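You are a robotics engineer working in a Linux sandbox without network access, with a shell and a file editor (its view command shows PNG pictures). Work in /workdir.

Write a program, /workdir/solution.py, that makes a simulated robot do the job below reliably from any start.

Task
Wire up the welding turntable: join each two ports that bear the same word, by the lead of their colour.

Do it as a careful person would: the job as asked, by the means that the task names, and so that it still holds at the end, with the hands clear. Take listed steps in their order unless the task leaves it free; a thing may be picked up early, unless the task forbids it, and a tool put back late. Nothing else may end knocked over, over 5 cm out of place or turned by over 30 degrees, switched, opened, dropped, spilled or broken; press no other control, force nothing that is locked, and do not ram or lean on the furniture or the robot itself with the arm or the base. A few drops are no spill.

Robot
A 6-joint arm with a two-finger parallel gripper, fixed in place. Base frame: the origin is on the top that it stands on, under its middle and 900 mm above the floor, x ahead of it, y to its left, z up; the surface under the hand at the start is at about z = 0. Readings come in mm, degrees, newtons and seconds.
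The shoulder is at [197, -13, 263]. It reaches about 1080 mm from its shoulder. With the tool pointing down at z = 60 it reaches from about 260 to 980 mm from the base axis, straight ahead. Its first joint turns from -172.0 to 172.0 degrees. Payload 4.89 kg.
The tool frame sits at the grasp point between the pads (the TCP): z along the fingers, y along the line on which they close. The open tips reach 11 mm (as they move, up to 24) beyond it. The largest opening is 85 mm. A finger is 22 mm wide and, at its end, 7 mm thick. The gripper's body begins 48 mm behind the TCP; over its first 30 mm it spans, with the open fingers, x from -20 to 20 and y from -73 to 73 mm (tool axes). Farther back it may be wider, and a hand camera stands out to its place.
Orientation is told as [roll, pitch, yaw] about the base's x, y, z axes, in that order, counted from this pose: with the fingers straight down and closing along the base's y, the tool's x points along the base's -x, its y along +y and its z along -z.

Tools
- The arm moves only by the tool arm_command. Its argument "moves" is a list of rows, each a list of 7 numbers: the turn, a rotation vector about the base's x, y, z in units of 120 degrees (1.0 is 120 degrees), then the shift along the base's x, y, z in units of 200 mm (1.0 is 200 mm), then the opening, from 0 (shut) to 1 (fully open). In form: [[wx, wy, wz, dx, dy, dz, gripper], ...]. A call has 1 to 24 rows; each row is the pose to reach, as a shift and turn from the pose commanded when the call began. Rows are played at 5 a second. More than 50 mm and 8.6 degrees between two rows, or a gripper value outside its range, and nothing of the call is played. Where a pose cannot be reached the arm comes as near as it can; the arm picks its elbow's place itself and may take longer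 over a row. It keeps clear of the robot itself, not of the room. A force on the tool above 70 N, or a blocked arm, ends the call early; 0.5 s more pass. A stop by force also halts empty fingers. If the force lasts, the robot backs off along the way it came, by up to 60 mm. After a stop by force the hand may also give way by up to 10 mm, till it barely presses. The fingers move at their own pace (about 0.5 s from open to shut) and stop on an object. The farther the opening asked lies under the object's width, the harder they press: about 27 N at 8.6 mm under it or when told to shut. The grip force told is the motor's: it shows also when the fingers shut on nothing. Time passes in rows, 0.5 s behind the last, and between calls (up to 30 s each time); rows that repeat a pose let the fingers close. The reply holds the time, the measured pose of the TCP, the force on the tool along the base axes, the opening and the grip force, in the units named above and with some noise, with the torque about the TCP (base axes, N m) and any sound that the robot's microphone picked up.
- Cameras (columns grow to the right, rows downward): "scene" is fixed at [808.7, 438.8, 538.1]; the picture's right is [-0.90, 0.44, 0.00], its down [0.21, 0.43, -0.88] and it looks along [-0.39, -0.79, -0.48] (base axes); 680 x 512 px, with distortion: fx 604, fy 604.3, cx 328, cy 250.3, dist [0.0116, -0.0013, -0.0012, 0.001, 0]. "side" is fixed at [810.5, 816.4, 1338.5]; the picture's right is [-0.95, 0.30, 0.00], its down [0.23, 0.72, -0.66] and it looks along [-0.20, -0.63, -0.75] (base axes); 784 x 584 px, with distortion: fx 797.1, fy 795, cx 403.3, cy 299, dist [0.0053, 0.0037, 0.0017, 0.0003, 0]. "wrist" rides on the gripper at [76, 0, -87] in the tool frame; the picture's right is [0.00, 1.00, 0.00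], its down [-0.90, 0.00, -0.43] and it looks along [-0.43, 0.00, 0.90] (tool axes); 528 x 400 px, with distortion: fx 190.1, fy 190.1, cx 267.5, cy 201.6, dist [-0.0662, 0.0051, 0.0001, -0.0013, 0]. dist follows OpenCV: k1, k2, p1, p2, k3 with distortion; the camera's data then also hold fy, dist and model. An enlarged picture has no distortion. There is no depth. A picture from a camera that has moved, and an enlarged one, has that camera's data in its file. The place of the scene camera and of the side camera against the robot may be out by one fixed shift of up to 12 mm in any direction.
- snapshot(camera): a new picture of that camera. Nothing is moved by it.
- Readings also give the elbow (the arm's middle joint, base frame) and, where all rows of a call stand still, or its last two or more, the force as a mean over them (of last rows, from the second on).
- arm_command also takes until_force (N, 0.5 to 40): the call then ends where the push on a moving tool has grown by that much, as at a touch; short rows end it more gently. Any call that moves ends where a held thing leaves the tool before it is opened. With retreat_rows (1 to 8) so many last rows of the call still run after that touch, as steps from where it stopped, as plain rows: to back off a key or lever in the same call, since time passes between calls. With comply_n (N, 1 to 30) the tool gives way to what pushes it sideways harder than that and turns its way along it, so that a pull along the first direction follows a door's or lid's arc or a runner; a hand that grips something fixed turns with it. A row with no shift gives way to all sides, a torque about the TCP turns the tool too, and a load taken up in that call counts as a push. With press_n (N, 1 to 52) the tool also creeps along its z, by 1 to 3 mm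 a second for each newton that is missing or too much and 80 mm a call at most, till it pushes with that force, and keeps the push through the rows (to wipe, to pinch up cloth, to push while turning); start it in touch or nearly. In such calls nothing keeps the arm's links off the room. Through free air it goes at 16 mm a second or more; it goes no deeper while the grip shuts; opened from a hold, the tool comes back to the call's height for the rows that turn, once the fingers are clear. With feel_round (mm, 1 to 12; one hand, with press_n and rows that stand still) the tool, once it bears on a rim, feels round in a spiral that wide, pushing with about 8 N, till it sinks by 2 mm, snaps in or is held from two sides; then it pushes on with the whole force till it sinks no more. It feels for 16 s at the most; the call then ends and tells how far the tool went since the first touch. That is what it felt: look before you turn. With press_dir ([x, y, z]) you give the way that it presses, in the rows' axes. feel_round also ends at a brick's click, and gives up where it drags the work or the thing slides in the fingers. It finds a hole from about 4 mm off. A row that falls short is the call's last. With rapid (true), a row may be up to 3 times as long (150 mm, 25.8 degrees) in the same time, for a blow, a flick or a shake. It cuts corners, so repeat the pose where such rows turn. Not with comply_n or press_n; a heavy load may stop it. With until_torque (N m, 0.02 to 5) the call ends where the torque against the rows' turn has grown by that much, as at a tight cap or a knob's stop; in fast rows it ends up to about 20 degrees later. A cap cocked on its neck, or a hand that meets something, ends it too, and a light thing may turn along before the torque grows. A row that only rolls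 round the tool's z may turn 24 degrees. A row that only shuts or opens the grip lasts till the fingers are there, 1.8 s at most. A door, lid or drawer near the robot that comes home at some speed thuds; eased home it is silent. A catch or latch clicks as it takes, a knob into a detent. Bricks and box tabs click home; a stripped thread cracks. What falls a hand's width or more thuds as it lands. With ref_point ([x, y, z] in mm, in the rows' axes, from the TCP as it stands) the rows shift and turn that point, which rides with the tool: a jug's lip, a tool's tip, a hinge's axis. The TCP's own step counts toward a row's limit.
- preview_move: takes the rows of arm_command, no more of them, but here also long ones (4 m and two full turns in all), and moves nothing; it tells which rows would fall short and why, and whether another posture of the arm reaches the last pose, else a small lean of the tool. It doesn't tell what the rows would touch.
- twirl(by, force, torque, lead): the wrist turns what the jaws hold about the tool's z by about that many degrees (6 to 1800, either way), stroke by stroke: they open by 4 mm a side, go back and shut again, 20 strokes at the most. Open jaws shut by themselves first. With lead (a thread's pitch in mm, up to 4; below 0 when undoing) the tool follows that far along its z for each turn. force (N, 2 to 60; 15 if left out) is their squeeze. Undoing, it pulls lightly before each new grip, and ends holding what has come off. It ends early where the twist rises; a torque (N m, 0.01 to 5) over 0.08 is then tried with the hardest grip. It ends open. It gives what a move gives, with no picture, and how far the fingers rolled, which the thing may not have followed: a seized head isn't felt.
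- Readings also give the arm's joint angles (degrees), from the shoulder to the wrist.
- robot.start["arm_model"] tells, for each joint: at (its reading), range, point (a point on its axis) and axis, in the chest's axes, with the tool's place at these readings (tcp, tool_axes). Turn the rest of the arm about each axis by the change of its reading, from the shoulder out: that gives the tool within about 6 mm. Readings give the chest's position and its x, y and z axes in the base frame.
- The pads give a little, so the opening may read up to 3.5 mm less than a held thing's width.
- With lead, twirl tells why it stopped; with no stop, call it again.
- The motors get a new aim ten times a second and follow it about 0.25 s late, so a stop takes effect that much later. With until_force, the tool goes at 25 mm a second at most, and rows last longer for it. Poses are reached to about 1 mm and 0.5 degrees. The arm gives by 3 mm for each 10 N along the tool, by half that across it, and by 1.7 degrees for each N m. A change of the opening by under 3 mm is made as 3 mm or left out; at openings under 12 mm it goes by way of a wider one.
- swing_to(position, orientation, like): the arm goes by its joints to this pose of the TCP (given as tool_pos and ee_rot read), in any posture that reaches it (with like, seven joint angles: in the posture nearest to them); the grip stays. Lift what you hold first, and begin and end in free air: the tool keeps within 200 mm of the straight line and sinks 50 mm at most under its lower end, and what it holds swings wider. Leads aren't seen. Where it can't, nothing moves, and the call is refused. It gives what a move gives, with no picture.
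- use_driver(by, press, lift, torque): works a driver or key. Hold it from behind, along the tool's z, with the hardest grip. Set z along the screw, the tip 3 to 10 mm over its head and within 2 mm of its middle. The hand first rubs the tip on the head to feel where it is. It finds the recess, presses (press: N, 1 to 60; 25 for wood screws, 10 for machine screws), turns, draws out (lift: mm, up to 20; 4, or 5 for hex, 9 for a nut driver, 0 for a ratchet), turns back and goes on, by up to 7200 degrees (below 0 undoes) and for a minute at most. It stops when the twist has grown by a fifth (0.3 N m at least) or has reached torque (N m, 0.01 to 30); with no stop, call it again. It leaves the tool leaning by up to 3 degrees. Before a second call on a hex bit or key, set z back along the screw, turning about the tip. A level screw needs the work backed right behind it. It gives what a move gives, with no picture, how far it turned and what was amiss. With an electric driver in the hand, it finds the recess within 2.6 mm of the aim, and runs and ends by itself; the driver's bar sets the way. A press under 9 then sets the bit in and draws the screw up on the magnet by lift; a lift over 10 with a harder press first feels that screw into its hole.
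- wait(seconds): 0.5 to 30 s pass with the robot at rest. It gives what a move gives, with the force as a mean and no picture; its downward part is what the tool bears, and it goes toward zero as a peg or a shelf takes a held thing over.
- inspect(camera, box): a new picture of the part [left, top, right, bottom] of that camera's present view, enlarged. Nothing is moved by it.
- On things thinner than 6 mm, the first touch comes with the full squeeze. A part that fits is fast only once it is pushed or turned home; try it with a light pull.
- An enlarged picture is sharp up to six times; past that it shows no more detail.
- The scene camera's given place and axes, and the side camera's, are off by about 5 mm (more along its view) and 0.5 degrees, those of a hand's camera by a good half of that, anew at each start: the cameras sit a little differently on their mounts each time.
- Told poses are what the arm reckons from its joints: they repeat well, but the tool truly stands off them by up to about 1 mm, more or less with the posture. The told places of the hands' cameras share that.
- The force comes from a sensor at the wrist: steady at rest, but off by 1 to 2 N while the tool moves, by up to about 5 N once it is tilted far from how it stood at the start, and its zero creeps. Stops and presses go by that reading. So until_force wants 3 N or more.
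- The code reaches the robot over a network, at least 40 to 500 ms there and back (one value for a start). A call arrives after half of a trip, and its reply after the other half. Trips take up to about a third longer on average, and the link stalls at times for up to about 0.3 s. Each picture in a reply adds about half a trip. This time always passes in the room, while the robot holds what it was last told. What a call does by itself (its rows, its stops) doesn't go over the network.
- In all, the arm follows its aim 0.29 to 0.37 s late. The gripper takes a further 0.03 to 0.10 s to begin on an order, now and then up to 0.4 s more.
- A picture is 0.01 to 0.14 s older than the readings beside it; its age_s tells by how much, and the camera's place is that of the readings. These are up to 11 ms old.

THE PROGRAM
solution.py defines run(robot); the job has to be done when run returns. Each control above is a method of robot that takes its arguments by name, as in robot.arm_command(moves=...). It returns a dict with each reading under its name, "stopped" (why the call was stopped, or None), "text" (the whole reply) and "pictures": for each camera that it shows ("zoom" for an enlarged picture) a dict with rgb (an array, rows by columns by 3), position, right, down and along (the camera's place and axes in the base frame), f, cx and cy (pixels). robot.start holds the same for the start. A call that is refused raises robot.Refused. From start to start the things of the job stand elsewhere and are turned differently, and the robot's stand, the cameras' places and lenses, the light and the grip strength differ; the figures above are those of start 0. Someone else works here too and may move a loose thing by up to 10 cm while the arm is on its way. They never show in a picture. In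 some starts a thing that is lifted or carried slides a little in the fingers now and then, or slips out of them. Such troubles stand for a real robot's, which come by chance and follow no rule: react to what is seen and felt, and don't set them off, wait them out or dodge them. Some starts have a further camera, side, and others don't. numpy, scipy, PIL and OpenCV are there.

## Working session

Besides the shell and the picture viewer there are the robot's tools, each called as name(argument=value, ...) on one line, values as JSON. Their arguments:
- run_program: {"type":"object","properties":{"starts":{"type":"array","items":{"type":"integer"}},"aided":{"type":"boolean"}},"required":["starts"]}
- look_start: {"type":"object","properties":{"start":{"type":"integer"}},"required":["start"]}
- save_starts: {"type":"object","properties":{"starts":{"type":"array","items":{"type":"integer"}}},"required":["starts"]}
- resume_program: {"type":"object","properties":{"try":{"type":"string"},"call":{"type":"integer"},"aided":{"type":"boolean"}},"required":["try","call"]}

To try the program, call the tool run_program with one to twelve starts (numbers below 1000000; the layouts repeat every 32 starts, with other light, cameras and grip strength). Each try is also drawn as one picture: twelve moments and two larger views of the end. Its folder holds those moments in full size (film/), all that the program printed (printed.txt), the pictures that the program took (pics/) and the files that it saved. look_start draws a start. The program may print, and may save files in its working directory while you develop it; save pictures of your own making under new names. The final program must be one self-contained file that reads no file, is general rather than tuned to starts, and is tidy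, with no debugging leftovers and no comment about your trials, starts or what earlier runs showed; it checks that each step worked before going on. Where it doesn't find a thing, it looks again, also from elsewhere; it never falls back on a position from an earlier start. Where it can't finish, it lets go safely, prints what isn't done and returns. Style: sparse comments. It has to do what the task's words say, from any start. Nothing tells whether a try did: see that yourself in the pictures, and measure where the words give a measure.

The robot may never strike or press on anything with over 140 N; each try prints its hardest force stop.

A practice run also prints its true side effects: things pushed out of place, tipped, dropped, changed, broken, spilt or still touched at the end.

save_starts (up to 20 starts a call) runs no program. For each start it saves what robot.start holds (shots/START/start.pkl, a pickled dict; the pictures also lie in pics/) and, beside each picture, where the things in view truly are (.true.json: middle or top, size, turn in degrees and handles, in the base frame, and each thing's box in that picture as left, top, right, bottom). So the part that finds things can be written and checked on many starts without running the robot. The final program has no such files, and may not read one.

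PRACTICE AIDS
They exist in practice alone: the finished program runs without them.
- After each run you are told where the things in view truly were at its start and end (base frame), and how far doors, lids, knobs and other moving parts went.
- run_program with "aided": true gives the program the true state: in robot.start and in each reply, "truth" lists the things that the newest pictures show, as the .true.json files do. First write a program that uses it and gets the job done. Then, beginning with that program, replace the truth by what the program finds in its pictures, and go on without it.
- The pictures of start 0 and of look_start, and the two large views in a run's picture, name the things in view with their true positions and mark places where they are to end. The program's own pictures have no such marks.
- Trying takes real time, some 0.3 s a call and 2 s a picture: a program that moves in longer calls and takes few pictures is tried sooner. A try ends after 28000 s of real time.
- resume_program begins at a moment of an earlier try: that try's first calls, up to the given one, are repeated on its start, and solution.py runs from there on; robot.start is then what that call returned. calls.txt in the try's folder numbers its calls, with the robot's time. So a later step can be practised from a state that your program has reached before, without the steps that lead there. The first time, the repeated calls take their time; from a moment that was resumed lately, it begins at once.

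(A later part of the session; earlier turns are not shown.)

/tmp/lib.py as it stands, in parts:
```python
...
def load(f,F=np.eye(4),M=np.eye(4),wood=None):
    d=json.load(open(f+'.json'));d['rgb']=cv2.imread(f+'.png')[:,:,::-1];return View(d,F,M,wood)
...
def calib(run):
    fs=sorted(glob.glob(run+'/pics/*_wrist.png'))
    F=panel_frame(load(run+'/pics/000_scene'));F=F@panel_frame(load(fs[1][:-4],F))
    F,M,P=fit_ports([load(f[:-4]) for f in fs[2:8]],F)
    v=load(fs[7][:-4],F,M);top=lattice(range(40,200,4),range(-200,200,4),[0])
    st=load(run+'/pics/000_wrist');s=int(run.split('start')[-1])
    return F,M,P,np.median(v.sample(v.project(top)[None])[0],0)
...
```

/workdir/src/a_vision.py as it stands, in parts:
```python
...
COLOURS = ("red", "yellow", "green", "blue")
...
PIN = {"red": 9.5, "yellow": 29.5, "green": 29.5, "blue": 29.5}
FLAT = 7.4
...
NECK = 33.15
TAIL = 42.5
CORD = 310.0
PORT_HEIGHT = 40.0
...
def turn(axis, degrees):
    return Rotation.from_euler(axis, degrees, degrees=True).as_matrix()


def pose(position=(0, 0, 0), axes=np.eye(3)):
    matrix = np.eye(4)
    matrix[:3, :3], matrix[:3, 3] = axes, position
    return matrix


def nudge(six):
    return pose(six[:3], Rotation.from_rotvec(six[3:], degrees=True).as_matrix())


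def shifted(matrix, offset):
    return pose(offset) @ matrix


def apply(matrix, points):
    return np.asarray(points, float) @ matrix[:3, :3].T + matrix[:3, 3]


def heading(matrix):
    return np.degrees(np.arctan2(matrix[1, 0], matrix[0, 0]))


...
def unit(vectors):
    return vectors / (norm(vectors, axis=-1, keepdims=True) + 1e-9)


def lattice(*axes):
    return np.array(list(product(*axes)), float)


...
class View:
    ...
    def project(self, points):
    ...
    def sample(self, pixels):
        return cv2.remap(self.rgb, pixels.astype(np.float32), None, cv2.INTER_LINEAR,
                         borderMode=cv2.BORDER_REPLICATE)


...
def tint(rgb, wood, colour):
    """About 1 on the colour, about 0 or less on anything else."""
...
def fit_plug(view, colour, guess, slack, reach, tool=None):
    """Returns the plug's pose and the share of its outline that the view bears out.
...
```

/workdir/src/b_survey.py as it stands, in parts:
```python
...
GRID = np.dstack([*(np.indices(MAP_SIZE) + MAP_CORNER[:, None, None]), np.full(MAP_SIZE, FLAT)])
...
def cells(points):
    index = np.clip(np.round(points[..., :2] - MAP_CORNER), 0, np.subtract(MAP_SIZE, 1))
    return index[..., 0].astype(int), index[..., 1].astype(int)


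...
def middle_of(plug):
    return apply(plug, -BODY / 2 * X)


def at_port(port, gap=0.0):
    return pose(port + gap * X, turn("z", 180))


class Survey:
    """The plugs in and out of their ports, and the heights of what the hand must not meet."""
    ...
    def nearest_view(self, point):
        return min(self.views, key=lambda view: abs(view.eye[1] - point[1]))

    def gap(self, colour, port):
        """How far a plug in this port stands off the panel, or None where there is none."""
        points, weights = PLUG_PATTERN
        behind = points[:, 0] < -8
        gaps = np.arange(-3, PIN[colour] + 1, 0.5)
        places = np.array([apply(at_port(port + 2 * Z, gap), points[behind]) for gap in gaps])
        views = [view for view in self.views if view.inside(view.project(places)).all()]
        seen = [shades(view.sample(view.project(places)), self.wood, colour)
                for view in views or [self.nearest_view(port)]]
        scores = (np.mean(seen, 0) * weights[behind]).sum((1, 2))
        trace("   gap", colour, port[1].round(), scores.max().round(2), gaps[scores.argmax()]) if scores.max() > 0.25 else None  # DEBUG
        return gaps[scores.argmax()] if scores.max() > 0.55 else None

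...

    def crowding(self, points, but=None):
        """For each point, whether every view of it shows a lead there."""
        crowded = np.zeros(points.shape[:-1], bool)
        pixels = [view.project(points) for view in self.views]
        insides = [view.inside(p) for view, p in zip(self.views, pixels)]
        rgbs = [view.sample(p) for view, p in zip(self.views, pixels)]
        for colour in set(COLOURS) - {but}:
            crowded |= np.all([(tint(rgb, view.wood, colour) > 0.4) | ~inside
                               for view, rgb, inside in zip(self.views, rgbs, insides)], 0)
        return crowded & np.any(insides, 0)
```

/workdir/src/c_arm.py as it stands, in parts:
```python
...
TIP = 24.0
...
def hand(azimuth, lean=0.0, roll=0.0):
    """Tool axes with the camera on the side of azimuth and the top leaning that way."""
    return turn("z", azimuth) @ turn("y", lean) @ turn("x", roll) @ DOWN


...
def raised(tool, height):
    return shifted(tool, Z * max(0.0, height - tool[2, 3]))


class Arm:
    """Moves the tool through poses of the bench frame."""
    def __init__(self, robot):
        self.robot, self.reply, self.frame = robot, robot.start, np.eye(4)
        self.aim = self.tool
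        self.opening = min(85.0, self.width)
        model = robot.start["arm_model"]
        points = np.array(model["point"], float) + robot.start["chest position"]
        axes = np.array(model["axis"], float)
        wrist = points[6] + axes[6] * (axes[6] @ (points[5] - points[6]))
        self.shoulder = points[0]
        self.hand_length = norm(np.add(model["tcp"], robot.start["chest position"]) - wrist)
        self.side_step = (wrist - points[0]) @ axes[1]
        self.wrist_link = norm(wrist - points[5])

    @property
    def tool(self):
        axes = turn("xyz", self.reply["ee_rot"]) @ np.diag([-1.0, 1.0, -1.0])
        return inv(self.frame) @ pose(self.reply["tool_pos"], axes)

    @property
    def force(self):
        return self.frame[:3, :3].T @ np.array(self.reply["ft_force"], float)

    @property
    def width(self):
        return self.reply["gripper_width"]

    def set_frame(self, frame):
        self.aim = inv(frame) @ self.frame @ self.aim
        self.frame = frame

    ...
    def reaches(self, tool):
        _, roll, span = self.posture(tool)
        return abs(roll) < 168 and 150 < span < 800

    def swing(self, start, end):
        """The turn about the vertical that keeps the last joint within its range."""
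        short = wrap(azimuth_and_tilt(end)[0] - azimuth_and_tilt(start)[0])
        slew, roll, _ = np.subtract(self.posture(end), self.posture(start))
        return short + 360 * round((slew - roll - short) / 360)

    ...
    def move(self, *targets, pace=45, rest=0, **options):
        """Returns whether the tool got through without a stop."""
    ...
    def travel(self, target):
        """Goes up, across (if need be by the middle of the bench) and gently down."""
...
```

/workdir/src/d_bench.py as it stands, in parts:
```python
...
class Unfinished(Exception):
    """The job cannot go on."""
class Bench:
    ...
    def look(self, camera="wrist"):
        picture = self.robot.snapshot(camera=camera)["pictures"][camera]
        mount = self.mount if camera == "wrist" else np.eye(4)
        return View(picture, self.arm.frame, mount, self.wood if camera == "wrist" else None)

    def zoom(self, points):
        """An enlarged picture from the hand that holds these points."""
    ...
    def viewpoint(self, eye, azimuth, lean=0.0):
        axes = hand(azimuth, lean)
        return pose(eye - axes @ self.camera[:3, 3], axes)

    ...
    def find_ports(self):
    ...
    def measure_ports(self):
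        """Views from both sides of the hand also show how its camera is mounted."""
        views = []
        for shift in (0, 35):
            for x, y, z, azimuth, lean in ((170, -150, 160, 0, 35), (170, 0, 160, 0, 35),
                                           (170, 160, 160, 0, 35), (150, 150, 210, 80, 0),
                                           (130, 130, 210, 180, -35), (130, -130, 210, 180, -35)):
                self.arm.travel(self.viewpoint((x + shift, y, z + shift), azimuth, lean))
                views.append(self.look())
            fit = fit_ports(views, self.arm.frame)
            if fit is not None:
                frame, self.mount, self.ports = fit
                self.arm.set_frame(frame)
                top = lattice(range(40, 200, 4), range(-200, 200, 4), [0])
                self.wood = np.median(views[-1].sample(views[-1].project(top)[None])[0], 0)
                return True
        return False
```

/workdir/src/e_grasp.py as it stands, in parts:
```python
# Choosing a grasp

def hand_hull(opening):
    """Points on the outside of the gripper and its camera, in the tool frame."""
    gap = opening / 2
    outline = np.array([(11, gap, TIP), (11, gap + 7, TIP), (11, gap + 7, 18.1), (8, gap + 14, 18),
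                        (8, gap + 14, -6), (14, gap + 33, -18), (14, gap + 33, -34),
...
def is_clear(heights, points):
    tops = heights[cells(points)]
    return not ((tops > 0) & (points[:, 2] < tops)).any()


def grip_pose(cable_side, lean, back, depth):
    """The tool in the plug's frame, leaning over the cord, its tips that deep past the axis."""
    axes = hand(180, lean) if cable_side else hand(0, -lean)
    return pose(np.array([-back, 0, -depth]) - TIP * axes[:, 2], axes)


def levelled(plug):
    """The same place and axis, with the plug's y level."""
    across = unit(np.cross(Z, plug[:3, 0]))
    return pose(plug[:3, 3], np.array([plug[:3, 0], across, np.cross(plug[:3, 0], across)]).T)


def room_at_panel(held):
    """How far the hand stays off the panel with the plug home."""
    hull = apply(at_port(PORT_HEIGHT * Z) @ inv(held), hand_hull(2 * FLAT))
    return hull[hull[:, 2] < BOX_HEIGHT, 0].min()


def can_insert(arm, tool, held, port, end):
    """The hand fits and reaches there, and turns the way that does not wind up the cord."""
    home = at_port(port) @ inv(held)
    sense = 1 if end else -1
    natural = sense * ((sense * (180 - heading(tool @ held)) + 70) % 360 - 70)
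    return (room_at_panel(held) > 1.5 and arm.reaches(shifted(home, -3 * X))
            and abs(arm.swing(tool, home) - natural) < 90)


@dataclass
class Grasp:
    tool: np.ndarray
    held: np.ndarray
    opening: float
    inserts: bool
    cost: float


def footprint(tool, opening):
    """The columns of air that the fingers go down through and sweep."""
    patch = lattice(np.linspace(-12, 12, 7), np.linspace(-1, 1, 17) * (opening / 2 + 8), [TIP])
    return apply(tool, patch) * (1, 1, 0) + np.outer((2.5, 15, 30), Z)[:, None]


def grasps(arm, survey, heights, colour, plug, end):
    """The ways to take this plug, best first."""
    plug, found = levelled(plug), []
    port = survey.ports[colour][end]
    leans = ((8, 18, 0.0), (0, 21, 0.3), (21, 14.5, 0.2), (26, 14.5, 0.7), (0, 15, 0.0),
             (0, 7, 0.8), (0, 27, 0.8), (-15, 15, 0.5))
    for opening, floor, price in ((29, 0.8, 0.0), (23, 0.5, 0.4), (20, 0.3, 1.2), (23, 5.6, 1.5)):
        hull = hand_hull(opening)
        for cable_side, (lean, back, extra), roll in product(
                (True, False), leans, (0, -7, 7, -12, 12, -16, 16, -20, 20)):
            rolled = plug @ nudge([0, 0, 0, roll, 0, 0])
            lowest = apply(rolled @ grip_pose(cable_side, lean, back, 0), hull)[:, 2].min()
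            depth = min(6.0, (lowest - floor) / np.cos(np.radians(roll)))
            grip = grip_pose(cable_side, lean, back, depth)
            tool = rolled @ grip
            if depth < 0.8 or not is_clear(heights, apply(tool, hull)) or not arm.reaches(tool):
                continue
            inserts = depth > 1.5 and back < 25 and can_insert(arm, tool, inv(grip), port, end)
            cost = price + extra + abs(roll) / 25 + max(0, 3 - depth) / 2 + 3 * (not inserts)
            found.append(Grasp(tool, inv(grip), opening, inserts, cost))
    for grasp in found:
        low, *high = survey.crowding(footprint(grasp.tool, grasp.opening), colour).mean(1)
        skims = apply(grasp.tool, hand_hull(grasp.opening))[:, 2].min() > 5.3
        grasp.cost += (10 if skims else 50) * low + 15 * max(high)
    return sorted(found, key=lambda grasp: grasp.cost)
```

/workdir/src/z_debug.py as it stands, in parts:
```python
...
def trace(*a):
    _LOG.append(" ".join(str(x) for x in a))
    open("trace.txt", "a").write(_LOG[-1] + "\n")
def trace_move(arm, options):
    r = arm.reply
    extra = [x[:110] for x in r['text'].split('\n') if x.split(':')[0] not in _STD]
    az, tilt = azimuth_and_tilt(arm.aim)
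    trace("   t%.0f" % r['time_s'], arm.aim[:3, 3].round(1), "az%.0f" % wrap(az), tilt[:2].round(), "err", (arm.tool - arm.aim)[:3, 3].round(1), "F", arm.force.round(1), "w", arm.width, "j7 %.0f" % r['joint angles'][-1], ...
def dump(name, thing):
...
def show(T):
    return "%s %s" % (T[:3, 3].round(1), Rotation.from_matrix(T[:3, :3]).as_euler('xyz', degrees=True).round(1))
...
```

```bash
cd /workdir && python3 - <<'E'
import re
def sub(f,a,b):
    s=open(f).read(); assert s.count(a)==1,(f,a,s.count(a)); open(f,'w').write(s.replace(a,b))

# arm
sub('src/c_arm.py','''    @property
    def width(self):''','''    @property
    def torque(self):
        return self.frame[:3, :3].T @ np.array(self.reply["torque"], float)

    @property
    def width(self):''')
sub('src/c_arm.py','''                self.aim = self.tool
                return False
        return True
''','''                self.aim = self.tool
                return False
        if rest and norm(self.force) < 2.5:
            self.aim = shifted(self.aim, 0.25 * (self.tool - self.aim)[:3, 3])
        return True
''')
sub('src/z_debug.py','"F", arm.force.round(1), "w"','"F", arm.force.round(1), "T", arm.torque.round(2), "w"')

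# bench
sub('src/d_bench.py','''        views = []
        for shift in (0, 35):''','''        views, cameras = [], []
        for shift in (0, 35):''')
sub('src/d_bench.py','''                views.append(self.look())
            fit =''','''                views.append(self.look())
                cameras.append(inv(self.arm.frame @ self.arm.tool) @ views[-1].told)
            self.camera = mean_pose(cameras)
            trace("camera", show(self.camera), np.std(cameras, 0)[:3, 3].round(2))  # DEBUG
            fit =''')
sub('src/a_vision.py','''def heading(matrix):''','''def mean_pose(poses):
    mean = np.mean(poses, 0)
    return pose(mean[:3, 3], Rotation.from_matrix(mean[:3, :3]).as_matrix())


def heading(matrix):''')
s=open('src/a_vision.py').read()
s+='''


def best_fit(view, colour, guesses, slack, enough, tool=None):
    """Tries guesses, each with its reach, till one is borne out well enough."""
    fits = []
    for guess, reach in guesses:
        fits.append(fit_plug(view, colour, guess, slack, reach, tool))
        if fits[-1][1] > enough:
            break
    trace("   fits", [round(f[1], 2) for f in fits])  # DEBUG
    return max(fits, key=lambda fit: fit[1])
'''
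open('src/a_vision.py','w').write(s.replace('\n\n\n\n','\n\n\n'))

# survey
s=open('src/b_survey.py').read()
i=s.index('    def crowding(')
s=s[:i]+'''    def crowding(self, points, own):
        """For each point, whether the views agree that another lead runs there."""
        shown = np.zeros((len(self.views), len(COLOURS), *points.shape[:-1]), bool)
        unseen = []
        for view, colours in zip(self.views, shown):
            pixels = view.project(points)
            rgb, inside = view.sample(pixels), view.inside(pixels)
            colours[:] = [(tint(rgb, view.wood, colour) > 0.35) & inside for colour in COLOURS]
            unseen.append(~inside | colours[COLOURS.index(own)])
        others = np.delete(shown, COLOURS.index(own), 1)
        return ((others | np.array(unseen)[:, None]).all(0) & others.any(0)).any(0)

    def cord_poses(self, colour):
        """Places and directions along a lead, where it runs straight and uncovered."""
        nearest = np.argmin([np.abs(view.eye[1] - GRID[..., 1]) for view, _, _ in self.charts], 0)
        own = np.choose(nearest, [(tint(rgb, self.wood, colour) > 0.5) & inside
                                  for _, rgb, inside in self.charts])
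        points = GRID[own & (self.fixed < PORT_HEIGHT) & (GRID[..., 0] < self.edge - 10)]
        poses = []
        for point in points[::5]:
            near = points[norm(points - point, axis=1) < 14]
            middle = near.mean(0)
            if 90 < len(near) < 240 and all(norm(middle - p[:3, 3]) > 12 for p in poses):
                _, spread, (along, *_) = np.linalg.svd(near - middle, full_matrices=False)
                if spread[0] > 3 * spread[1]:
                    poses.append(pose(middle, np.array([along, np.cross(Z, along), Z]).T))
        return poses
'''
open('src/b_survey.py','w').write(s)
sub('src/b_survey.py','''        gaps = np.arange(-3, PIN[colour] + 1, 0.5)
        places = np.array([apply(at_port(port + 2 * Z, gap), points[behind]) for gap in gaps])
''','''        gaps, droops = lattice(np.arange(-2, PIN[colour], 0.5), (0, 10, 20)).T
        places = np.array([apply(at_port(port + 2 * Z, gap, droop), points[behind])
                           for gap, droop in zip(gaps, droops)])
''')
sub('src/b_survey.py','''        scores = (np.mean(seen, 0) * weights[behind]).sum((1, 2))
''','''        scores = (np.mean(seen, 0) * weights[behind]).sum((1, 2)) - droops / 100
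''')
sub('src/b_survey.py','''def at_port(port, gap=0.0):
    return pose(port + gap * X, turn("z", 180))
''','''def at_port(port, gap=0.0, droop=0.0):
    return pose(port, turn("z", 180) @ turn("y", -droop)) @ pose(-gap * X)
''')

# grasp
s=open('src/e_grasp.py').read()
i=s.index('@dataclass')
s=s[:i]+'''@dataclass
class Grasp:
    """With a sweep, the fingers first push the plug that far clear of a lead beside it."""
    tool: np.ndarray
    held: np.ndarray
    opening: float
    inserts: bool
    cost: float
    sweep: float = 0.0


def across(tool):
    return unit(tool[:3, 1] * (1, 1, 0))


def lowest(tool, opening):
    return apply(tool, hand_hull(opening))[:, 2].min()


def crowding_cost(survey, colour, tool, opening, sweep=0.0):
    """Grows with the leads in the air that the fingers go down through and sweep."""
    patch = lattice(np.linspace(-12, 12, 7), np.linspace(-1, 1, 19) * (opening / 2 + 8), [TIP])
    columns = apply(tool, patch) * (1, 1, 0) + np.outer((3, 15, 30), Z)[:, None]
    low, *high = survey.crowding(columns, colour).mean(1)
    if sweep:
        low = survey.crowding(columns[:1] + sweep * across(tool), colour).mean() + low / 10
    return (10 if lowest(tool, opening) > OVER_LEADS - 1 else 60) * low + 15 * max(high)


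def grasps(arm, survey, heights, colour, plug, end):
    """The ways to take this plug, best first."""
    plug, found = levelled(plug), []
    port = survey.ports[colour][end]
    leans = ((8, 18, 0.0), (0, 21, 0.3), (21, 14.5, 0.2), (26, 14.5, 0.7), (0, 15, 0.0),
             (0, 7, 0.8), (0, 27, 0.8), (-15, 15, 0.5))
    for opening, floor, price in ((29, 0.8, 0.0), (23, 0.5, 0.4), (20, 0.3, 1.2), (23, 6.2, 2.0)):
        hull = hand_hull(opening)
        for cable_side, (lean, back, extra), roll in product(
                (True, False), leans, (0, -7, 7, -12, 12, -16, 16, -20, 20)):
            rolled = plug @ nudge([0, 0, 0, roll, 0, 0])
            room = lowest(rolled @ grip_pose(cable_side, lean, back, 0), opening) - floor
            depth = min(6.0, room / np.cos(np.radians(roll)))
            grip = grip_pose(cable_side, lean, back, depth)
            tool = rolled @ grip
            if depth < 0.8 or not is_clear(heights, apply(tool, hull)) or not arm.reaches(tool):
                continue
            inserts = depth > 1.5 and back < 25 and can_insert(arm, tool, inv(grip), port, end)
            cost = price + extra + abs(roll) / 25 + max(0, 3 - depth) / 2 + 3 * (not inserts)
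            for sweep in (0, -SWEEP, SWEEP) if floor == 0.5 and roll == 0 else (0,):
                if is_clear(heights, apply(tool, hull) + sweep * across(tool)):
                    more = crowding_cost(survey, colour, tool, opening, sweep) + 0.5 * bool(sweep)
                    found.append(Grasp(tool, inv(grip), opening, inserts, cost + more, sweep))
    return sorted(found, key=lambda grasp: grasp.cost)
'''
s=s.replace('# Choosing a grasp\n','# Choosing a grasp\n\nOVER_LEADS = 7.0\nSWEEP = 13.0\n\n')
open('src/e_grasp.py','w').write(s)
E
cat > src/f_handling.py <<'E'
# Handling one plug

CARRY_HEIGHT = 78.0


class Handling(Bench):

    def __init__(self, robot):
        super().__init__(robot)
        self.survey = None

    def measure_lying(self, colour, guess):
        view = self.zoom(apply(guess, lattice((-58, 18), (-32, 32), (0, 12))))
        sight = self.survey.nearest_view(guess[:3, 3]).eye - guess[:3, 3]
        guesses = [(shifted(guess, sight * rise / sight[2]), 4) for rise in (0, 5, 11, 18, 26)]
        plug, share = best_fit(view, colour, guesses, (4, 4, 2, 12, 5, 8), 0.65)
        trace("lying", show(plug), round(share, 2), "guess", show(guess))  # DEBUG
        if share < 0.35:
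            return None
        self.survey.views.append(view)
        return shifted(plug, Z * max(0, FLAT - middle_of(plug)[2]))

    def measure_plugged(self, colour, end):
        port, gap = self.ports[colour][end], max(0, self.survey.gaps[colour, end])
        self.arm.travel(self.viewpoint((45, np.clip(port[1], -230, 190), 265), 180))
        view = self.zoom(apply(at_port(port, gap), lattice((-50, 8), (-14, 14), (-12, 9))))
        guesses = [(at_port(port, gap + more, droop), 4)
                   for more, droop in product((0, 4, -4), (0, 10, 20) if gap > 4 else (0,))]
        plug, share = best_fit(view, colour, guesses, (4, 0.7, 0.3 + gap / 8, 20, 0.5 + gap / 4, 1.5), 0.7)
        trace("plugged", colour, end, show(inv(at_port(port)) @ plug), round(share, 2), "guess", gap)  # DEBUG
        return plug if share > 0.4 else None

    def measure_held(self, colour, held):
        """The plug's pose in the tool frame, or None where it is not held."""
        if not 10 < self.arm.width < 18:
            return None
        view = self.zoom(apply(self.arm.tool @ held, lattice((-44, 8), (-14, 14), (-9, 11))))
        tool = inv(self.arm.frame) @ view.told @ inv(self.camera)
        slips = ((0, 0), (5, 0), (-5, 0), (0, 12), (0, -12), (10, 0), (-10, 0), (0, 25), (0, -25))
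        guesses = [(tool @ held @ nudge([slide, 0, 0, 0, pitch, 0]), 4) for slide, pitch in slips]
        plug, share = best_fit(view, colour, [(tool @ held, 1.5), *guesses], (4, 1, 2, 3, 6, 1.5), 0.74, tool)
        trace("held", show(inv(tool @ held) @ plug), round(share, 2))  # DEBUG
        if share < 0.45:
            return None
        plug = inv(tool) @ plug
        side = unit(np.cross(held[:3, 2], plug[:3, 0]))
        return pose(plug[:3, 3], np.array([plug[:3, 0], side, np.cross(plug[:3, 0], side)]).T)

    def go_down(self, grasp):
        """Lowers the open fingers round the plug. One that lands on a lead steps off it."""
        arm, tool, sweep = self.arm, grasp.tool, grasp.sweep
        over = Z * max(0, OVER_LEADS - lowest(tool, grasp.opening))
        zero = arm.torque
        for _ in range(2):
            if sweep:
                arm.move(shifted(tool, over), until_force=6)
                if arm.tool[2, 3] > tool[2, 3] + over[2] + 2:
                    return False
                tool = shifted(tool, sweep * across(tool))
                arm.move(shifted(tool, over), until_force=8)
            arm.move(tool, rest=1, until_force=6)
            short = arm.tool[2, 3] - tool[2, 3]
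            if short < 2 or short > over[2] + 2:
                return short < 2
            sweep = -SWEEP * np.sign((arm.torque - zero) @ np.cross(across(tool), Z))
            trace("blocked", round(short, 1), (arm.torque - zero).round(3), sweep * across(tool).round(1))  # DEBUG
        return False

    def pick(self, colour, grasp):
        """Returns whether the plug has been lifted."""
        arm = self.arm
        arm.opening = grasp.opening
        above = shifted(grasp.tool, 75 * Z)
        if abs(arm.swing(arm.aim, above)) > 30:
            arrived = arm.travel(above)
        else:
            arrived = arm.move(above, rest=1, until_force=10)
        if not arrived or not self.go_down(grasp):
            return False
        arm.grip(0)
        if not 12 < arm.width < 16.8:
            self.let_go()
            return False
        arm.move(shifted(arm.aim, Z * (CARRY_HEIGHT - (arm.aim @ grasp.held)[2, 3])), rest=1, until_force=12)
        return True

    def let_go(self):
        self.arm.grip(26)
        self.arm.move(shifted(self.arm.aim, 40 * Z), pace=15)

    def carry(self, plug, held):
        """Away from the panel first, and only then round."""
        arm = self.arm
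        away = shifted(arm.aim, X * max(0, 85 - middle_of(arm.aim @ held)[0]))
        return arm.move(away, plug @ inv(held), rest=1, until_force=12)

    def put_down(self, colour, end, held):
        """Lays the plug on a free spot from where it can be taken better."""
        arm, survey = self.arm, self.survey
        now = arm.aim @ held
        other = survey.gaps[colour, 1 - end]
        sense = 1 if end else -1
        room = lattice(range(-50, 35, 6), range(-30, 31, 6), [-5])
        spots = []
        for x, dy, more in product(range(90, int(survey.edge) - 50, 15), range(-120, 121, 15),
                                   (0, 15, 30)):
            spot = pose((x, now[1, 3] + dy, FLAT), turn("z", sense * (90 + more)))
            tail = apply(spot, -TAIL * X)
            if other is not None:
                if norm(tail - self.ports[colour][1 - end] - TAIL * X) > CORD - 50:
                    continue
            if survey.fixed[cells(apply(spot, room * 1.6))].any():
                continue
            if arm.reaches(spot @ inv(held)) and abs(arm.swing(arm.aim, spot @ inv(held))) < 150:
                crowded = survey.crowding(apply(spot, room)[None], colour).mean()
                spots.append((40 * crowded + norm(spot[:2, 3] - now[:2, 3]) / 60, spot))
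        spot = min(spots, key=lambda s: s[0], default=(0, levelled(now)))[1]
        spot[2, 3] = now[2, 3]
        trace("put down", show(spot))  # DEBUG
        self.carry(spot, held)
        drop = min(lowest(arm.aim, 2 * FLAT) - 0.8, middle_of(arm.aim @ held)[2] - FLAT - 0.3)
        arm.move(shifted(arm.aim, -drop * Z), until_force=6)
        self.let_go()

    def push_home(self, colour, port, held):
        """Pushes in short steps, giving way sideways. Returns whether the plug snapped in."""
        arm = self.arm
        home = at_port(port) @ inv(held)
        slip = np.clip(room_at_panel(held) - 1.5, 1, 8)
        zero, gap, stalls, snapped = arm.force, (arm.aim - home)[0, 3], 0, False
        while stalls < 3 and gap > -slip and not snapped:
            arm.move(shifted(home, (gap - 6.5 - stalls) * X), pace=3, rest=1)
            last, gap = gap, (arm.tool - home)[0, 3]
            snapped = any(sound in arm.reply["text"] for sound in ("snap", "click"))
            stalls = stalls + 1 if last - gap < 0.7 else 0
            if gap < PIN[colour] - 2:
                home = shifted(home, 0.12 * (arm.force - zero) * (0, 1, 1))
        if snapped:
            arm.move(shifted(home, (gap - 5) * X), pace=3, rest=1)
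        arm.move(shifted(arm.aim, X * (arm.tool - arm.aim)[0, 3]), pace=3)
        trace("pushed", colour, snapped, round(gap, 1))  # DEBUG
        return snapped

    def insert(self, colour, end, held):
        """Returns whether the plug was left in its port."""
        arm, port = self.arm, self.ports[colour][end]
        before = port + (PIN[colour] + 18) * X
        if self.carry(at_port(before + (CARRY_HEIGHT - port[2]) * Z, 20), held):
            for offset in ((0, 0), (0, 1.5), (0, -1.5), (1.5, 0), (-1.5, 0)):
                arm.move(at_port(before, 8) @ inv(held), rest=1, until_force=10)
                found = self.measure_held(colour, held)
                if found is None or not can_fit(arm, found, port):
                    break
                held, target = found, port + (0, *offset)
                arm.move(*(at_port(target, PIN[colour] + gap) @ inv(held) for gap in (10, 3)),
                         rest=2, until_force=10)
                if not self.push_home(colour, target, held):
                    found = self.measure_held(colour, held)
                    held = held if found is None else found
                    if (arm.tool @ held)[0, 3] > PIN[colour] / 2:
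                        arm.move(shifted(arm.aim, X * (before - (arm.aim @ held)[:3, 3])), pace=5)
                        continue
                self.let_go()
                return True
            arm.move(shifted(arm.aim, (CARRY_HEIGHT - port[2]) * Z), until_force=12)
        self.put_down(colour, end, held)
        return False

    def press_home(self, colour, end, plug):
        """Takes a plug that is part way in by its collar, so that it cannot slip, and pushes."""
        arm, port = self.arm, self.ports[colour][end]
        grips = [grip_pose(cable_side, lean, NECK + 12.5, 7)
                 for lean, cable_side in product((0, 12, 24), (True, False))]
        grip = next((g for g in grips if arm.reaches(at_port(port, -3) @ g)), grips[-1])
        arm.opening = 22
        if arm.travel(levelled(plug) @ grip):
            arm.grip(0)
            if 5 < arm.width < 12:
                arm.move(at_port(port, plug[0, 3]) @ grip, pace=3, rest=1)
                self.push_home(colour, port, inv(grip))
        self.let_go()

    def tug(self, colour, spot, attempt):
        """Draws a lead toward the middle of the bench, held by its cord near this spot."""
        arm, survey = self.arm, self.survey
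        heights, ways = survey.heights(), []
        for cord, side, roll in product(survey.cord_poses(colour), (0, 180), (0, -8, 8)):
            axes = hand(heading(cord) + side, 0, roll)
            tool = pose(cord[:3, 3] - TIP * axes[:, 2], axes)
            tool = shifted(tool, Z * (0.4 - lowest(tool, 17)))
            if arm.reaches(tool) and is_clear(heights, apply(tool, hand_hull(17))):
                cost = crowding_cost(survey, colour, tool, 17) + abs(roll) / 8
                ways.append((cost + norm(cord[:2, 3] - spot[:2]) / 25, tool))
        if not ways:
            return
        tool = sorted(ways, key=lambda way: way[0])[2 * attempt % len(ways)][1]
        trace("tug", colour, show(tool))  # DEBUG
        arm.opening = 17
        if arm.travel(tool):
            arm.grip(0)
            if 1.5 < arm.width < 9:
                goal = np.array([survey.edge / 2 + 40 * (attempt % 3 - 1), 0.8 * tool[1, 3], tool[2, 3]])
                pull = 60 * unit(goal - tool[:3, 3])
                arm.move(shifted(tool, 20 * Z), shifted(tool, pull + 20 * Z), until_force=8)
                arm.move(shifted(arm.aim, Z * (tool[2, 3] + 6 - arm.aim[2, 3])), until_force=6)
        self.let_go()
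E
cat > src/g_job.py <<'E'
# The job

SEATED = 1.5
SIDES = ("left", "right")


class Wiring(Handling):

    def __init__(self, robot):
        super().__init__(robot)
        self.setbacks = dict.fromkeys(product(COLOURS, (0, 1)), 0)
        self.tugs = dict.fromkeys(COLOURS, 0)
        self.undone = list(self.setbacks)

    def look_over_bench(self):
        views = []
        for y in sorted((-230, 0, 190), key=lambda y: y * -np.sign(self.arm.aim[1, 3])):
            self.arm.travel(self.viewpoint((100, y, 360), 180))
            views.append(self.zoom(lattice((-15, 320), (y - 230, y + 230), [0])))
        self.survey = Survey(views, self.ports)
        self.undone = [key for key, gap in self.survey.gaps.items() if gap is None or gap > 4]

    def options(self):
        """Each loose plug with its port and best grasp, and what it costs to take it next."""
        survey = self.survey
        for colour, plugs in survey.loose.items():
            free = [end for end in (0, 1) if survey.gaps[colour, end] is None]
            ends = free if len(free) == len(plugs) else [int(heading(p) > 0) for p in plugs]
            for plug, end in zip(plugs, ends):
                ways = grasps(self.arm, survey, survey.heights(plug), colour, plug, end)
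                if not ways:
                    continue
                cost = ways[0].cost + 2 * self.setbacks[colour, end]
                if len(free) == 2:
                    sense = -1 if end else 1
                    rest = self.ports[colour][end][1] + sense * 280
                    cost += 12 + np.mean([p[0, 3] for p in plugs]) / 12
                    cost += max(0, sense * (rest - plugs[-1 - end % len(plugs)][1, 3])) / 80
                    cost += max(0, abs(rest) - 220) / 25
                trace("   option", colour, end, round(cost, 1), round(ways[0].cost, 1), ways[0].inserts)  # DEBUG
                yield cost, colour, end, plug, ways[0]

    def plug_in(self, colour, end, seen, grasp):
        """Returns whether the plug got into its port."""
        arm, survey = self.arm, self.survey
        trace("== take", colour, end)  # DEBUG
        arm.opening = grasp.opening
        if not arm.travel(shifted(grasp.tool, 75 * Z)):
            return False
        plug = self.measure_lying(colour, seen)
        ways = [] if plug is None else grasps(arm, survey, survey.heights(seen), colour, plug, end)
        if not ways:
            return False
        grasp = ways[min(len(ways) - 1, max(0, 2 * self.setbacks[colour, end] - 2))]
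        trace("grasp", show(inv(plug) @ grasp.tool), grasp.opening, grasp.inserts, round(grasp.cost, 1), grasp.sweep)  # DEBUG
        if not self.pick(colour, grasp):
            return False
        held = self.measure_held(colour, grasp.held)
        if held is not None and grasp.inserts and can_insert(arm, arm.aim, held, self.ports[colour][end], end):
            return self.insert(colour, end, held)
        self.put_down(colour, end, grasp.held if held is None else held)
        return False

    def free_lead(self, colour):
        """For a plug that is hidden, covered or too near the panel."""
        plugs, cord = self.survey.loose[colour], self.survey.cord_poses(colour)
        plugged = [end for end in (0, 1) if self.survey.gaps[colour, end] is not None]
        if plugs:
            spot = plugs[self.tugs[colour] % len(plugs)][:3, 3]
        else:
            start = self.ports[colour][plugged[0] if plugged else self.tugs[colour] % 2]
            spot = max((p[:3, 3] for p in cord), key=lambda p: norm(p - start), default=start)
        self.tug(colour, spot, self.tugs[colour])
        self.tugs[colour] += 1

    def all_home(self, ports):
        """Looks closely at these plugs and pushes home the first that stands out."""
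        for colour, end in sorted(ports, key=lambda key: self.ports[key[0]][key[1]][1]):
            plug = self.measure_plugged(colour, end)
            if plug is None:
                plug = at_port(self.ports[colour][end], self.survey.gaps[colour, end])
            if plug[0, 3] > SEATED and self.presses[colour, end] < 3:
                self.presses[colour, end] += 1
                self.press_home(colour, end, plug)
                return False
        return True

    def step(self):
        gaps = self.survey.gaps
        if not self.all_home([key for key in self.undone if gaps[key] is not None]):
            return
        options = [option for option in self.options()
                   if self.setbacks[option[1:3]] < 3 + 2 * self.tugs[option[1]]]
        stuck = [colour for colour, end in self.undone if gaps[colour, end] is None]
        if options:
            _, colour, end, plug, grasp = min(options, key=lambda option: option[0])
            if not self.plug_in(colour, end, plug, grasp):
                self.setbacks[colour, end] += 1
        elif stuck and min(self.tugs[colour] for colour in stuck) < 6:
            self.free_lead(min(stuck, key=self.tugs.get))
        else:
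            raise Unfinished("no plug can be taken")

    def wire_up(self):
        self.presses = dict.fromkeys(self.setbacks, 0)
        self.find_ports()
        for _ in range(22):
            self.look_over_bench()
            self.look("scene")  # DEBUG
            if self.undone:
                self.step()
            elif self.all_home(self.setbacks):
                return
        self.look_over_bench()

    def stand_clear(self):
        arm = self.arm
        arm.move(raised(arm.aim, 250), pace=25)


def run(robot):
    job = Wiring(robot)
    try:
        job.wire_up()
    except (Unfinished, robot.Refused) as trouble:
        print("Stopped:", trouble)
    job.stand_clear()
    for colour, end in job.undone:
        print(f"Not done: the {SIDES[end]} {colour} port has no plug home in it.")
    print("setbacks", {k: v for k, v in job.setbacks.items() if v}, "tugs", sum(job.tugs.values()), "presses", sum(job.presses.values()))  # DEBUG
E
rm src/f_job.py
python3 - <<'E'
def sub(f,a,b):
    s=open(f).read(); assert s.count(a)==1,(f,a,s.count(a)); open(f,'w').write(s.replace(a,b))
sub('/workdir/src/e_grasp.py','''def can_insert(arm, tool, held, port, end):
    """The hand fits and reaches there, and turns the way that does not wind up the cord."""
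    home = at_port(port) @ inv(held)
    sense = 1 if end else -1
    natural = sense * ((sense * (180 - heading(tool @ held)) + 70) % 360 - 70)
    return (room_at_panel(held) > 1.5 and arm.reaches(shifted(home, -3 * X))
            and abs(arm.swing(tool, home) - natural) < 90)
''','''def can_fit(arm, held, port):
    return room_at_panel(held) > 1.5 and arm.reaches(at_port(port, -3) @ inv(held))


def can_insert(arm, tool, held, port, end):
    """The hand fits and reaches there, and turns the way that does not wind up the cord."""
    sense = 1 if end else -1
    natural = sense * ((sense * (180 - heading(tool @ held)) + 70) % 360 - 70)
    return can_fit(arm, held, port) and abs(arm.swing(tool, at_port(port) @ inv(held)) - natural) < 90
''')
E
python3 build.py && cat > /tmp/t4.py <<'E'
exec(open('/tmp/lib.py').read())
run='runs/009_start17'
F,M,P,wood=calib(run)
fs=[f[:-4] for f in sorted(glob.glob(run+'/pics/*zoom.png'))]
class R: start=pickle.load(open('shots/17/start.pkl','rb'))
arm=Arm(R);arm.set_frame(F)
# survey triples
vs=[load(f,F,M,wood) for f in fs]
idx=[i for i in range(len(vs)-2) if all(v.eye[2]>330 for v in vs[i:i+3])]
for i in idx[:5]:
    t=time.time();S=Survey(vs[i:i+3],P);print(i,time.time()-t)
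    if i==idx[3]:
        for c in COLOURS:
            print(c,len(S.cord_poses(c)))
            for p in S.loose[c]:
                t=time.time();W=grasps(arm,S,S.heights(p),c,p,int(heading(p)>0));print(c,[(round(w.cost,1),w.opening,w.sweep,w.inserts) for w in W[:4]],round(time.time()-t,1))
E
python3 /tmp/t4.py | grep -v "loose"
```

```text
1245 lines
0 2.7497408390045166
   gap yellow -144.0 1.1 0.5
6 3.086437940597534
   gap yellow -144.0 1.13 -1.0
   gap yellow -23.0 1.09 9.0
12 3.090510845184326
   gap yellow -144.0 1.13 -1.5
   gap yellow -23.0 1.1 13.0
   gap green 235.0 0.96 19.5
19 3.1226158142089844
red 18
red [(np.float64(0.0), 29, 0, np.True_), (np.float64(0.4), 29, 0, np.True_), (np.float64(0.4), 23, 0, np.True_), (np.float64(0.5), 29, 0, np.True_)] 0.4
red [(np.float64(0.0), 29, 0, np.True_), (np.float64(0.4), 29, 0, np.True_), (np.float64(0.4), 23, 0, np.True_), (np.float64(0.5), 29, 0, np.True_)] 0.5
yellow 20
green 21
green [(np.float64(9.0), 23, 0, np.False_), (np.float64(9.0), 23, 0, np.False_), (np.float64(9.6), 29, 0, False), (np.float64(9.6), 29, 0, False)] 0.6
blue 20
blue [(np.float64(0.0), 29, 0, np.True_), (np.float64(0.0), 29, 0, np.True_), (np.float64(0.4), 29, 0, np.True_), (np.float64(0.4), 29, 0, np.True_)] 0.5
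blue [(np.float64(0.0), 29, 0, np.True_), (np.float64(0.4), 29, 0, np.True_), (np.float64(0.4), 23, 0, np.True_), (np.float64(0.5), 29, 0, np.True_)] 0.5
   gap yellow -144.0 1.14 1.0
   gap yellow -23.0 1.13 13.0
   gap green 235.0 0.97 21.0
23 3.34248685836792
```

run_program(starts=[17,5,0,8])

```text
start 17: the program ran to its end; ended at 1063 s after 477 calls; force stops 0; side effects: none; picture: runs/010_start17/film.png
truly, at the start (base frame, mm): red lead middle [568.0, -123.0, 3.0]; red plug middle [693.0, -251.0, 7.0], turned -135.0 degrees; red plug middle [442.0, 4.0, 7.0], turned -135.0 degrees; yellow lead middle [437.0, -138.0, 3.0]; yellow plug middle [580.0, -261.0, 7.0], turned -131.0 degrees; yellow plug middle [294.0, -14.0, 7.0], turned -131.0 degrees; blue lead middle [602.0, -90.0, 3.0]; blue plug middle [736.0, -224.0, 7.0], turned -135.0 degrees; blue plug middle [468.0, 43.0, 7.0], turned -135.0 degrees; green lead middle [598.0, -244.0, 3.0]; green plug middle [734.0, -375.0, 7.0], turned -134.0 degrees; green plug middle [461.0, -113.0, 7.0], turned -134.0 degrees; hammer middle [198.0, -368.0, 16.0], turned -45.0 degrees; fresh filter middle [837.0, -436.0, 43.0], turned 135.0 degrees
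truly, at the end (base frame, mm): red lead middle [633.0, -300.0, 32.0]; red plug middle [630.0, -425.0, 40.0], turned 136.0 degrees; red plug middle [516.0, -312.0, 40.0], turned -45.0 degrees; yellow lead middle [581.0, -245.0, 28.0]; yellow plug middle [561.0, -371.0, 40.0], turned 136.0 degrees; yellow plug middle [475.0, -285.0, 40.0], turned 132.0 degrees; blue lead middle [450.0, -111.0, 24.0]; blue plug middle [407.0, -218.0, 40.0], turned 135.0 degrees; blue plug middle [349.0, -160.0, 40.0], turned -44.0 degrees; green lead middle [429.0, -110.0, 31.0]; green plug middle [441.0, -252.0, 40.0], turned 135.0 degrees; green plug middle [293.0, -103.0, 40.0], turned -45.0 degrees; vice jaw middle [333.0, 220.0, 70.0], slid to 0.0 (shut 0.0, open 80.0); right workbench drawer middle [372.0, -82.0, -122.0], slid to 0.0 (shut 0.0, open 415.0); vice screw bar middle [385.0, 272.0, 46.0], turned to -0.0 degrees (shut 0.0, open 200.0)
truly, parts that move: right workbench drawer slides from 0 (shut) to 415 (open) mm: 0 at the start, 0 to 0 on the way, 0 at the end; left workbench drawer slides from 0 (shut) to 415 (open) mm: 0 at the start, 0 to 0 on the way, 0 at the end; vice jaw slides from 0 (shut) to 80 (open) mm: 0 at the start, 0 to 0 on the way, 0 at the end; vice screw bar turns from 0 (shut) to 200 (open) degrees: -0 at the start, -0 to -0 on the way, -0 at the end
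setbacks {('yellow', 1): 1, ('green', 0): 7} tugs 3 presses 0

start 5: the program ran to its end; ended at 553 s after 304 calls; force stops 0; side effects: none; picture: runs/010_start5/film.png
truly, at the start (base frame, mm): red lead middle [555.0, 312.0, 3.0]; red plug middle [734.0, 304.0, 7.0], turned -93.0 degrees; red plug middle [377.0, 321.0, 7.0], turned -93.0 degrees; yellow lead middle [439.0, 189.0, 3.0]; yellow plug middle [626.0, 209.0, 7.0], turned -84.0 degrees; yellow plug middle [251.0, 169.0, 7.0], turned -84.0 degrees; blue lead middle [411.0, 344.0, 3.0]; blue plug middle [600.0, 346.0, 7.0], turned -90.0 degrees; blue plug middle [222.0, 343.0, 7.0], turned -90.0 degrees; green lead middle [481.0, 272.0, 3.0]; green plug middle [669.0, 258.0, 7.0], turned -94.0 degrees; green plug middle [292.0, 285.0, 7.0], turned -94.0 degrees; hammer middle [350.0, -120.0, 16.0], turned 0.0 degrees; ear defenders middle [900.0, -120.0, 41.0], turned -90.0 degrees; brass wing nut middle [947.0, 133.0, 91.0], turned -180.0 degrees
truly, at the end (base frame, mm): red lead middle [610.0, 235.0, 28.0]; red plug middle [696.0, 144.0, 40.0], turned -179.0 degrees; red plug middle [536.0, 144.0, 40.0], turned 1.0 degrees; yellow lead middle [542.0, 238.0, 25.0]; yellow plug middle [609.0, 134.0, 40.0], turned -180.0 degrees; yellow plug middle [488.0, 134.0, 40.0], turned 0.0 degrees; blue lead middle [346.0, 240.0, 28.0]; blue plug middle [392.0, 134.0, 40.0], turned 180.0 degrees; blue plug middle [310.0, 134.0, 40.0], turned 1.0 degrees; green lead middle [331.0, 225.0, 28.0]; green plug middle [440.0, 134.0, 40.0], turned -180.0 degrees; green plug middle [230.0, 134.0, 40.0], turned 0.0 degrees; vice jaw middle [30.0, 390.0, 70.0], slid to 0.0 (shut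 0.0, open 80.0); right workbench drawer middle [271.0, 205.0, -122.0], slid to 0.0 (shut 0.0, open 415.0); vice screw bar middle [30.0, 465.0, 46.0], turned to -0.0 degrees (shut 0.0, open 200.0)
truly, parts that move: right workbench drawer slides from 0 (shut) to 415 (open) mm: 0 at the start, 0 to 0 on the way, 0 at the end; vice jaw slides from 0 (shut) to 80 (open) mm: 0 at the start, 0 to 0 on the way, 0 at the end; vice screw bar turns from 0 (shut) to 200 (open) degrees: -0 at the start, -0 to -0 on the way, -0 at the end; left workbench drawer slides from 0 (shut) to 415 (open) mm: 0 at the start, 0 to 0 on the way, 0 at the end
setbacks {} tugs 0 presses 0

start 0: the program crashed; ended at 382 s after 180 calls; force stops 0; side effects: spin green lead a is still touched; picture: runs/010_start0/film.png
truly, at the start (base frame, mm): red lead middle [565.0, -138.0, 3.0]; red plug middle [690.0, -265.0, 7.0], turned -135.0 degrees; red plug middle [439.0, -11.0, 7.0], turned -135.0 degrees; yellow lead middle [495.0, -250.0, 3.0]; yellow plug middle [645.0, -365.0, 7.0], turned -127.0 degrees; yellow plug middle [345.0, -135.0, 7.0], turned -127.0 degrees; blue lead middle [547.0, -41.0, 3.0]; blue plug middle [688.0, -167.0, 7.0], turned -132.0 degrees; blue plug middle [405.0, 84.0, 7.0], turned -132.0 degrees; green lead middle [608.0, -231.0, 3.0]; green plug middle [743.0, -364.0, 7.0], turned -134.0 degrees; green plug middle [473.0, -99.0, 7.0], turned -134.0 degrees; hammer middle [198.0, -368.0, 16.0], turned -45.0 degrees
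truly, at the end (base frame, mm): red lead middle [568.0, -135.0, 3.0]; red plug middle [691.0, -265.0, 7.0], turned -139.0 degrees; red plug middle [439.0, -11.0, 7.0], turned -135.0 degrees; yellow lead middle [574.0, -244.0, 26.0]; yellow plug middle [561.0, -371.0, 40.0], turned 136.0 degrees; yellow plug middle [476.0, -285.0, 40.0], turned -43.0 degrees; blue lead middle [547.0, -41.0, 3.0]; blue plug middle [688.0, -167.0, 7.0], turned -132.0 degrees; blue plug middle [405.0, 84.0, 7.0], turned -132.0 degrees; green lead middle [443.0, -95.0, 57.0]; green plug middle [568.0, -220.0, 80.0], turned -160.0 degrees; green plug middle [293.0, -103.0, 40.0], turned -45.0 degrees; right workbench drawer middle [372.0, -82.0, -122.0], slid to 0.0 (shut 0.0, open 415.0); fresh filter middle [837.0, -436.0, 43.0], turned 135.0 degrees; hammer middle [198.0, -368.0, 16.0], turned -45.0 degrees
truly, parts that move: right workbench drawer slides from 0 (shut) to 415 (open) mm: 0 at the start, 0 to 0 on the way, 0 at the end; vice jaw slides from 0 (shut) to 80 (open) mm: 0 at the start, 0 to 0 on the way, 0 at the end; vice screw bar turns from 0 (shut) to 200 (open) degrees: -0 at the start, -0 to -0 on the way, -0 at the end; left workbench drawer slides from 0 (shut) to 415 (open) mm: 0 at the start, 0 to 0 on the way, 0 at the end
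y>", line 88, in _run_code
  File "solution.py", line 1220, in run
    job.wire_up()
    ~~~~~~~~~~~^^
  File "solution.py", line 1207, in wire_up
    self.step()
    ~~~~~~~~~^^
  File "solution.py", line 1193, in step
    if not self.plug_in(colour, end, plug, grasp):
           ~~~~~~~~~~~~^^^^^^^^^^^^^^^^^^^^^^^^^^
  File "solution.py", line 1154, in plug_in
    held = self.measure_held(colour, grasp.held)
  File "solution.py", line 929, in measure_held
    plug, share = best_fit(view, colour, [(tool @ held, 1.5), *guesses], (4, 1, 2, 3, 6, 1.5), 0.74, tool)
                  ~~~~~~~~^^^^^^^^^^^^^^^^^^^^^^^^^^^^^^^^^^^^^^^^^^^^^^^^^^^^^^^^^^^^^^^^^^^^^^^^^^^^^^^^
  File "solution.py", line 359, in best_fit
    fits.append(fit_plug(view, colour, guess, slack, reach, tool))
                ~~~~~~~~^^^^^^^^^^^^^^^^^^^^^^^^^^^^^^^^^^^^^^^^^
  File "solution.py", line 343, in fit_plug
    points, normals, targets, weights, outline = edge_matches(
                                                 ~~~~~~~~~~~~^
        view, colour, guess @ nudge(change), reach, tool)
        ^^^^^^^^^^^^^^^^^^^^^^^^^^^^^^^^^^^^^^^^^^^^^^^^^
  File "solution.py", line 313, in edge_matches
    smooth = sum(view.sample(pixels[:, None] + steps[:, None] * normals[:, None]
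             ~~~^^^^^^^^^^^^^^^^^^^^^^^^^^^^^^^^^^^^^^^^^^^^^^^^^^^^^^^^^^^^^^^^
                             + k * (normals[:, None, ::-1] * (1, -1))) for k in (-2, -1, 0, 1, 2)) / 5
                             ^^^^^^^^^^^^^^^^^^^^^^^^^^^^^^^^^^^^^^^^^^^^^^^^^^^^^^^^^^^^^^^^^^^^^
  File "solution.py", line 313, in <genexpr>
    smooth = sum(view.sample(pixels[:, None] + steps[:, None] * normals[:, None]
                 ~~~~~~~~~~~^^^^^^^^^^^^^^^^^^^^^^^^^^^^^^^^^^^^^^^^^^^^^^^^^^^^
                             + k * (normals[:, None, ::-1] * (1, -1))) for k in (-2, -1, 0, 1, 2)) / 5
                             ^^^^^^^^^^^^^^^^^^^^^^^^^^^^^^^^^^^^^^^^^
  File "solution.py", line 133, in sample
    return cv2.remap(self.rgb, pixels.astype(np.float32), None, cv2.INTER_LINEAR,
           ~~~~~~~~~^^^^^^^^^^^^^^^^^^^^^^^^^^^^^^^^^^^^^^^^^^^^^^^^^^^^^^^^^^^^^
                     borderMode=cv2.BORDER_REPLICATE)
                     ^^^^^^^^^^^^^^^^^^^^^^^^^^^^^^^^
cv2.error: OpenCV(4.12.0) /io/opencv/modules/imgproc/src/imgwarp.cpp:1703: error: (-215:Assertion failed) !_map1.empty() in function 'remap'

start 8: the program ran to its end; ended at 667 s after 334 calls; force stops 0; side effects: none; picture: runs/010_start8/film.png
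truly, at the start (base frame, mm): red lead middle [345.0, 313.0, 3.0]; red plug middle [523.0, 307.0, 7.0], turned -92.0 degrees; red plug middle [166.0, 318.0, 7.0], turned -92.0 degrees; yellow lead middle [361.0, 197.0, 3.0]; yellow plug middle [546.0, 188.0, 7.0], turned -84.0 degrees; yellow plug middle [176.0, 233.0, 7.0], turned -99.0 degrees; blue lead middle [510.0, 347.0, 3.0]; blue plug middle [699.0, 334.0, 7.0], turned -94.0 degrees; blue plug middle [322.0, 359.0, 7.0], turned -94.0 degrees; green lead middle [451.0, 223.0, 5.0]; green plug middle [638.0, 222.0, 7.0], turned -101.0 degrees; green plug middle [276.0, 163.0, 8.0], turned -68.0 degrees; hammer middle [350.0, -120.0, 16.0], turned 0.0 degrees
truly, at the end (base frame, mm): red lead middle [610.0, 235.0, 28.0]; red plug middle [696.0, 144.0, 40.0], turned -179.0 degrees; red plug middle [536.0, 144.0, 40.0], turned 0.0 degrees; yellow lead middle [541.0, 238.0, 25.0]; yellow plug middle [609.0, 134.0, 40.0], turned -180.0 degrees; yellow plug middle [488.0, 134.0, 40.0], turned 0.0 degrees; blue lead middle [346.0, 240.0, 27.0]; blue plug middle [392.0, 134.0, 40.0], turned 179.0 degrees; blue plug middle [310.0, 134.0, 40.0], turned 1.0 degrees; green lead middle [331.0, 225.0, 27.0]; green plug middle [440.0, 134.0, 40.0], turned -180.0 degrees; green plug middle [230.0, 134.0, 40.0], turned 0.0 degrees; vice jaw middle [30.0, 390.0, 70.0], slid to 0.0 (shut 0.0, open 80.0); right workbench drawer middle [271.0, 205.0, -122.0], slid to 0.0 (shut 0.0, open 415.0); vice screw bar middle [30.0, 465.0, 46.0], turned to -0.0 degrees (shut 0.0, open 200.0)
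truly, parts that move: right workbench drawer slides from 0 (shut) to 415 (open) mm: 0 at the start, 0 to 0 on the way, 0 at the end; vice jaw slides from 0 (shut) to 80 (open) mm: 0 at the start, 0 to 0 on the way, 0 at the end; vice screw bar turns from 0 (shut) to 200 (open) degrees: -0 at the start, -0 to -0 on the way, -0 at the end; left workbench drawer slides from 0 (shut) to 415 (open) mm: 0 at the start, 0 to 0 on the way, 0 at the end
setbacks {('yellow', 0): 1} tugs 0 presses 0
```

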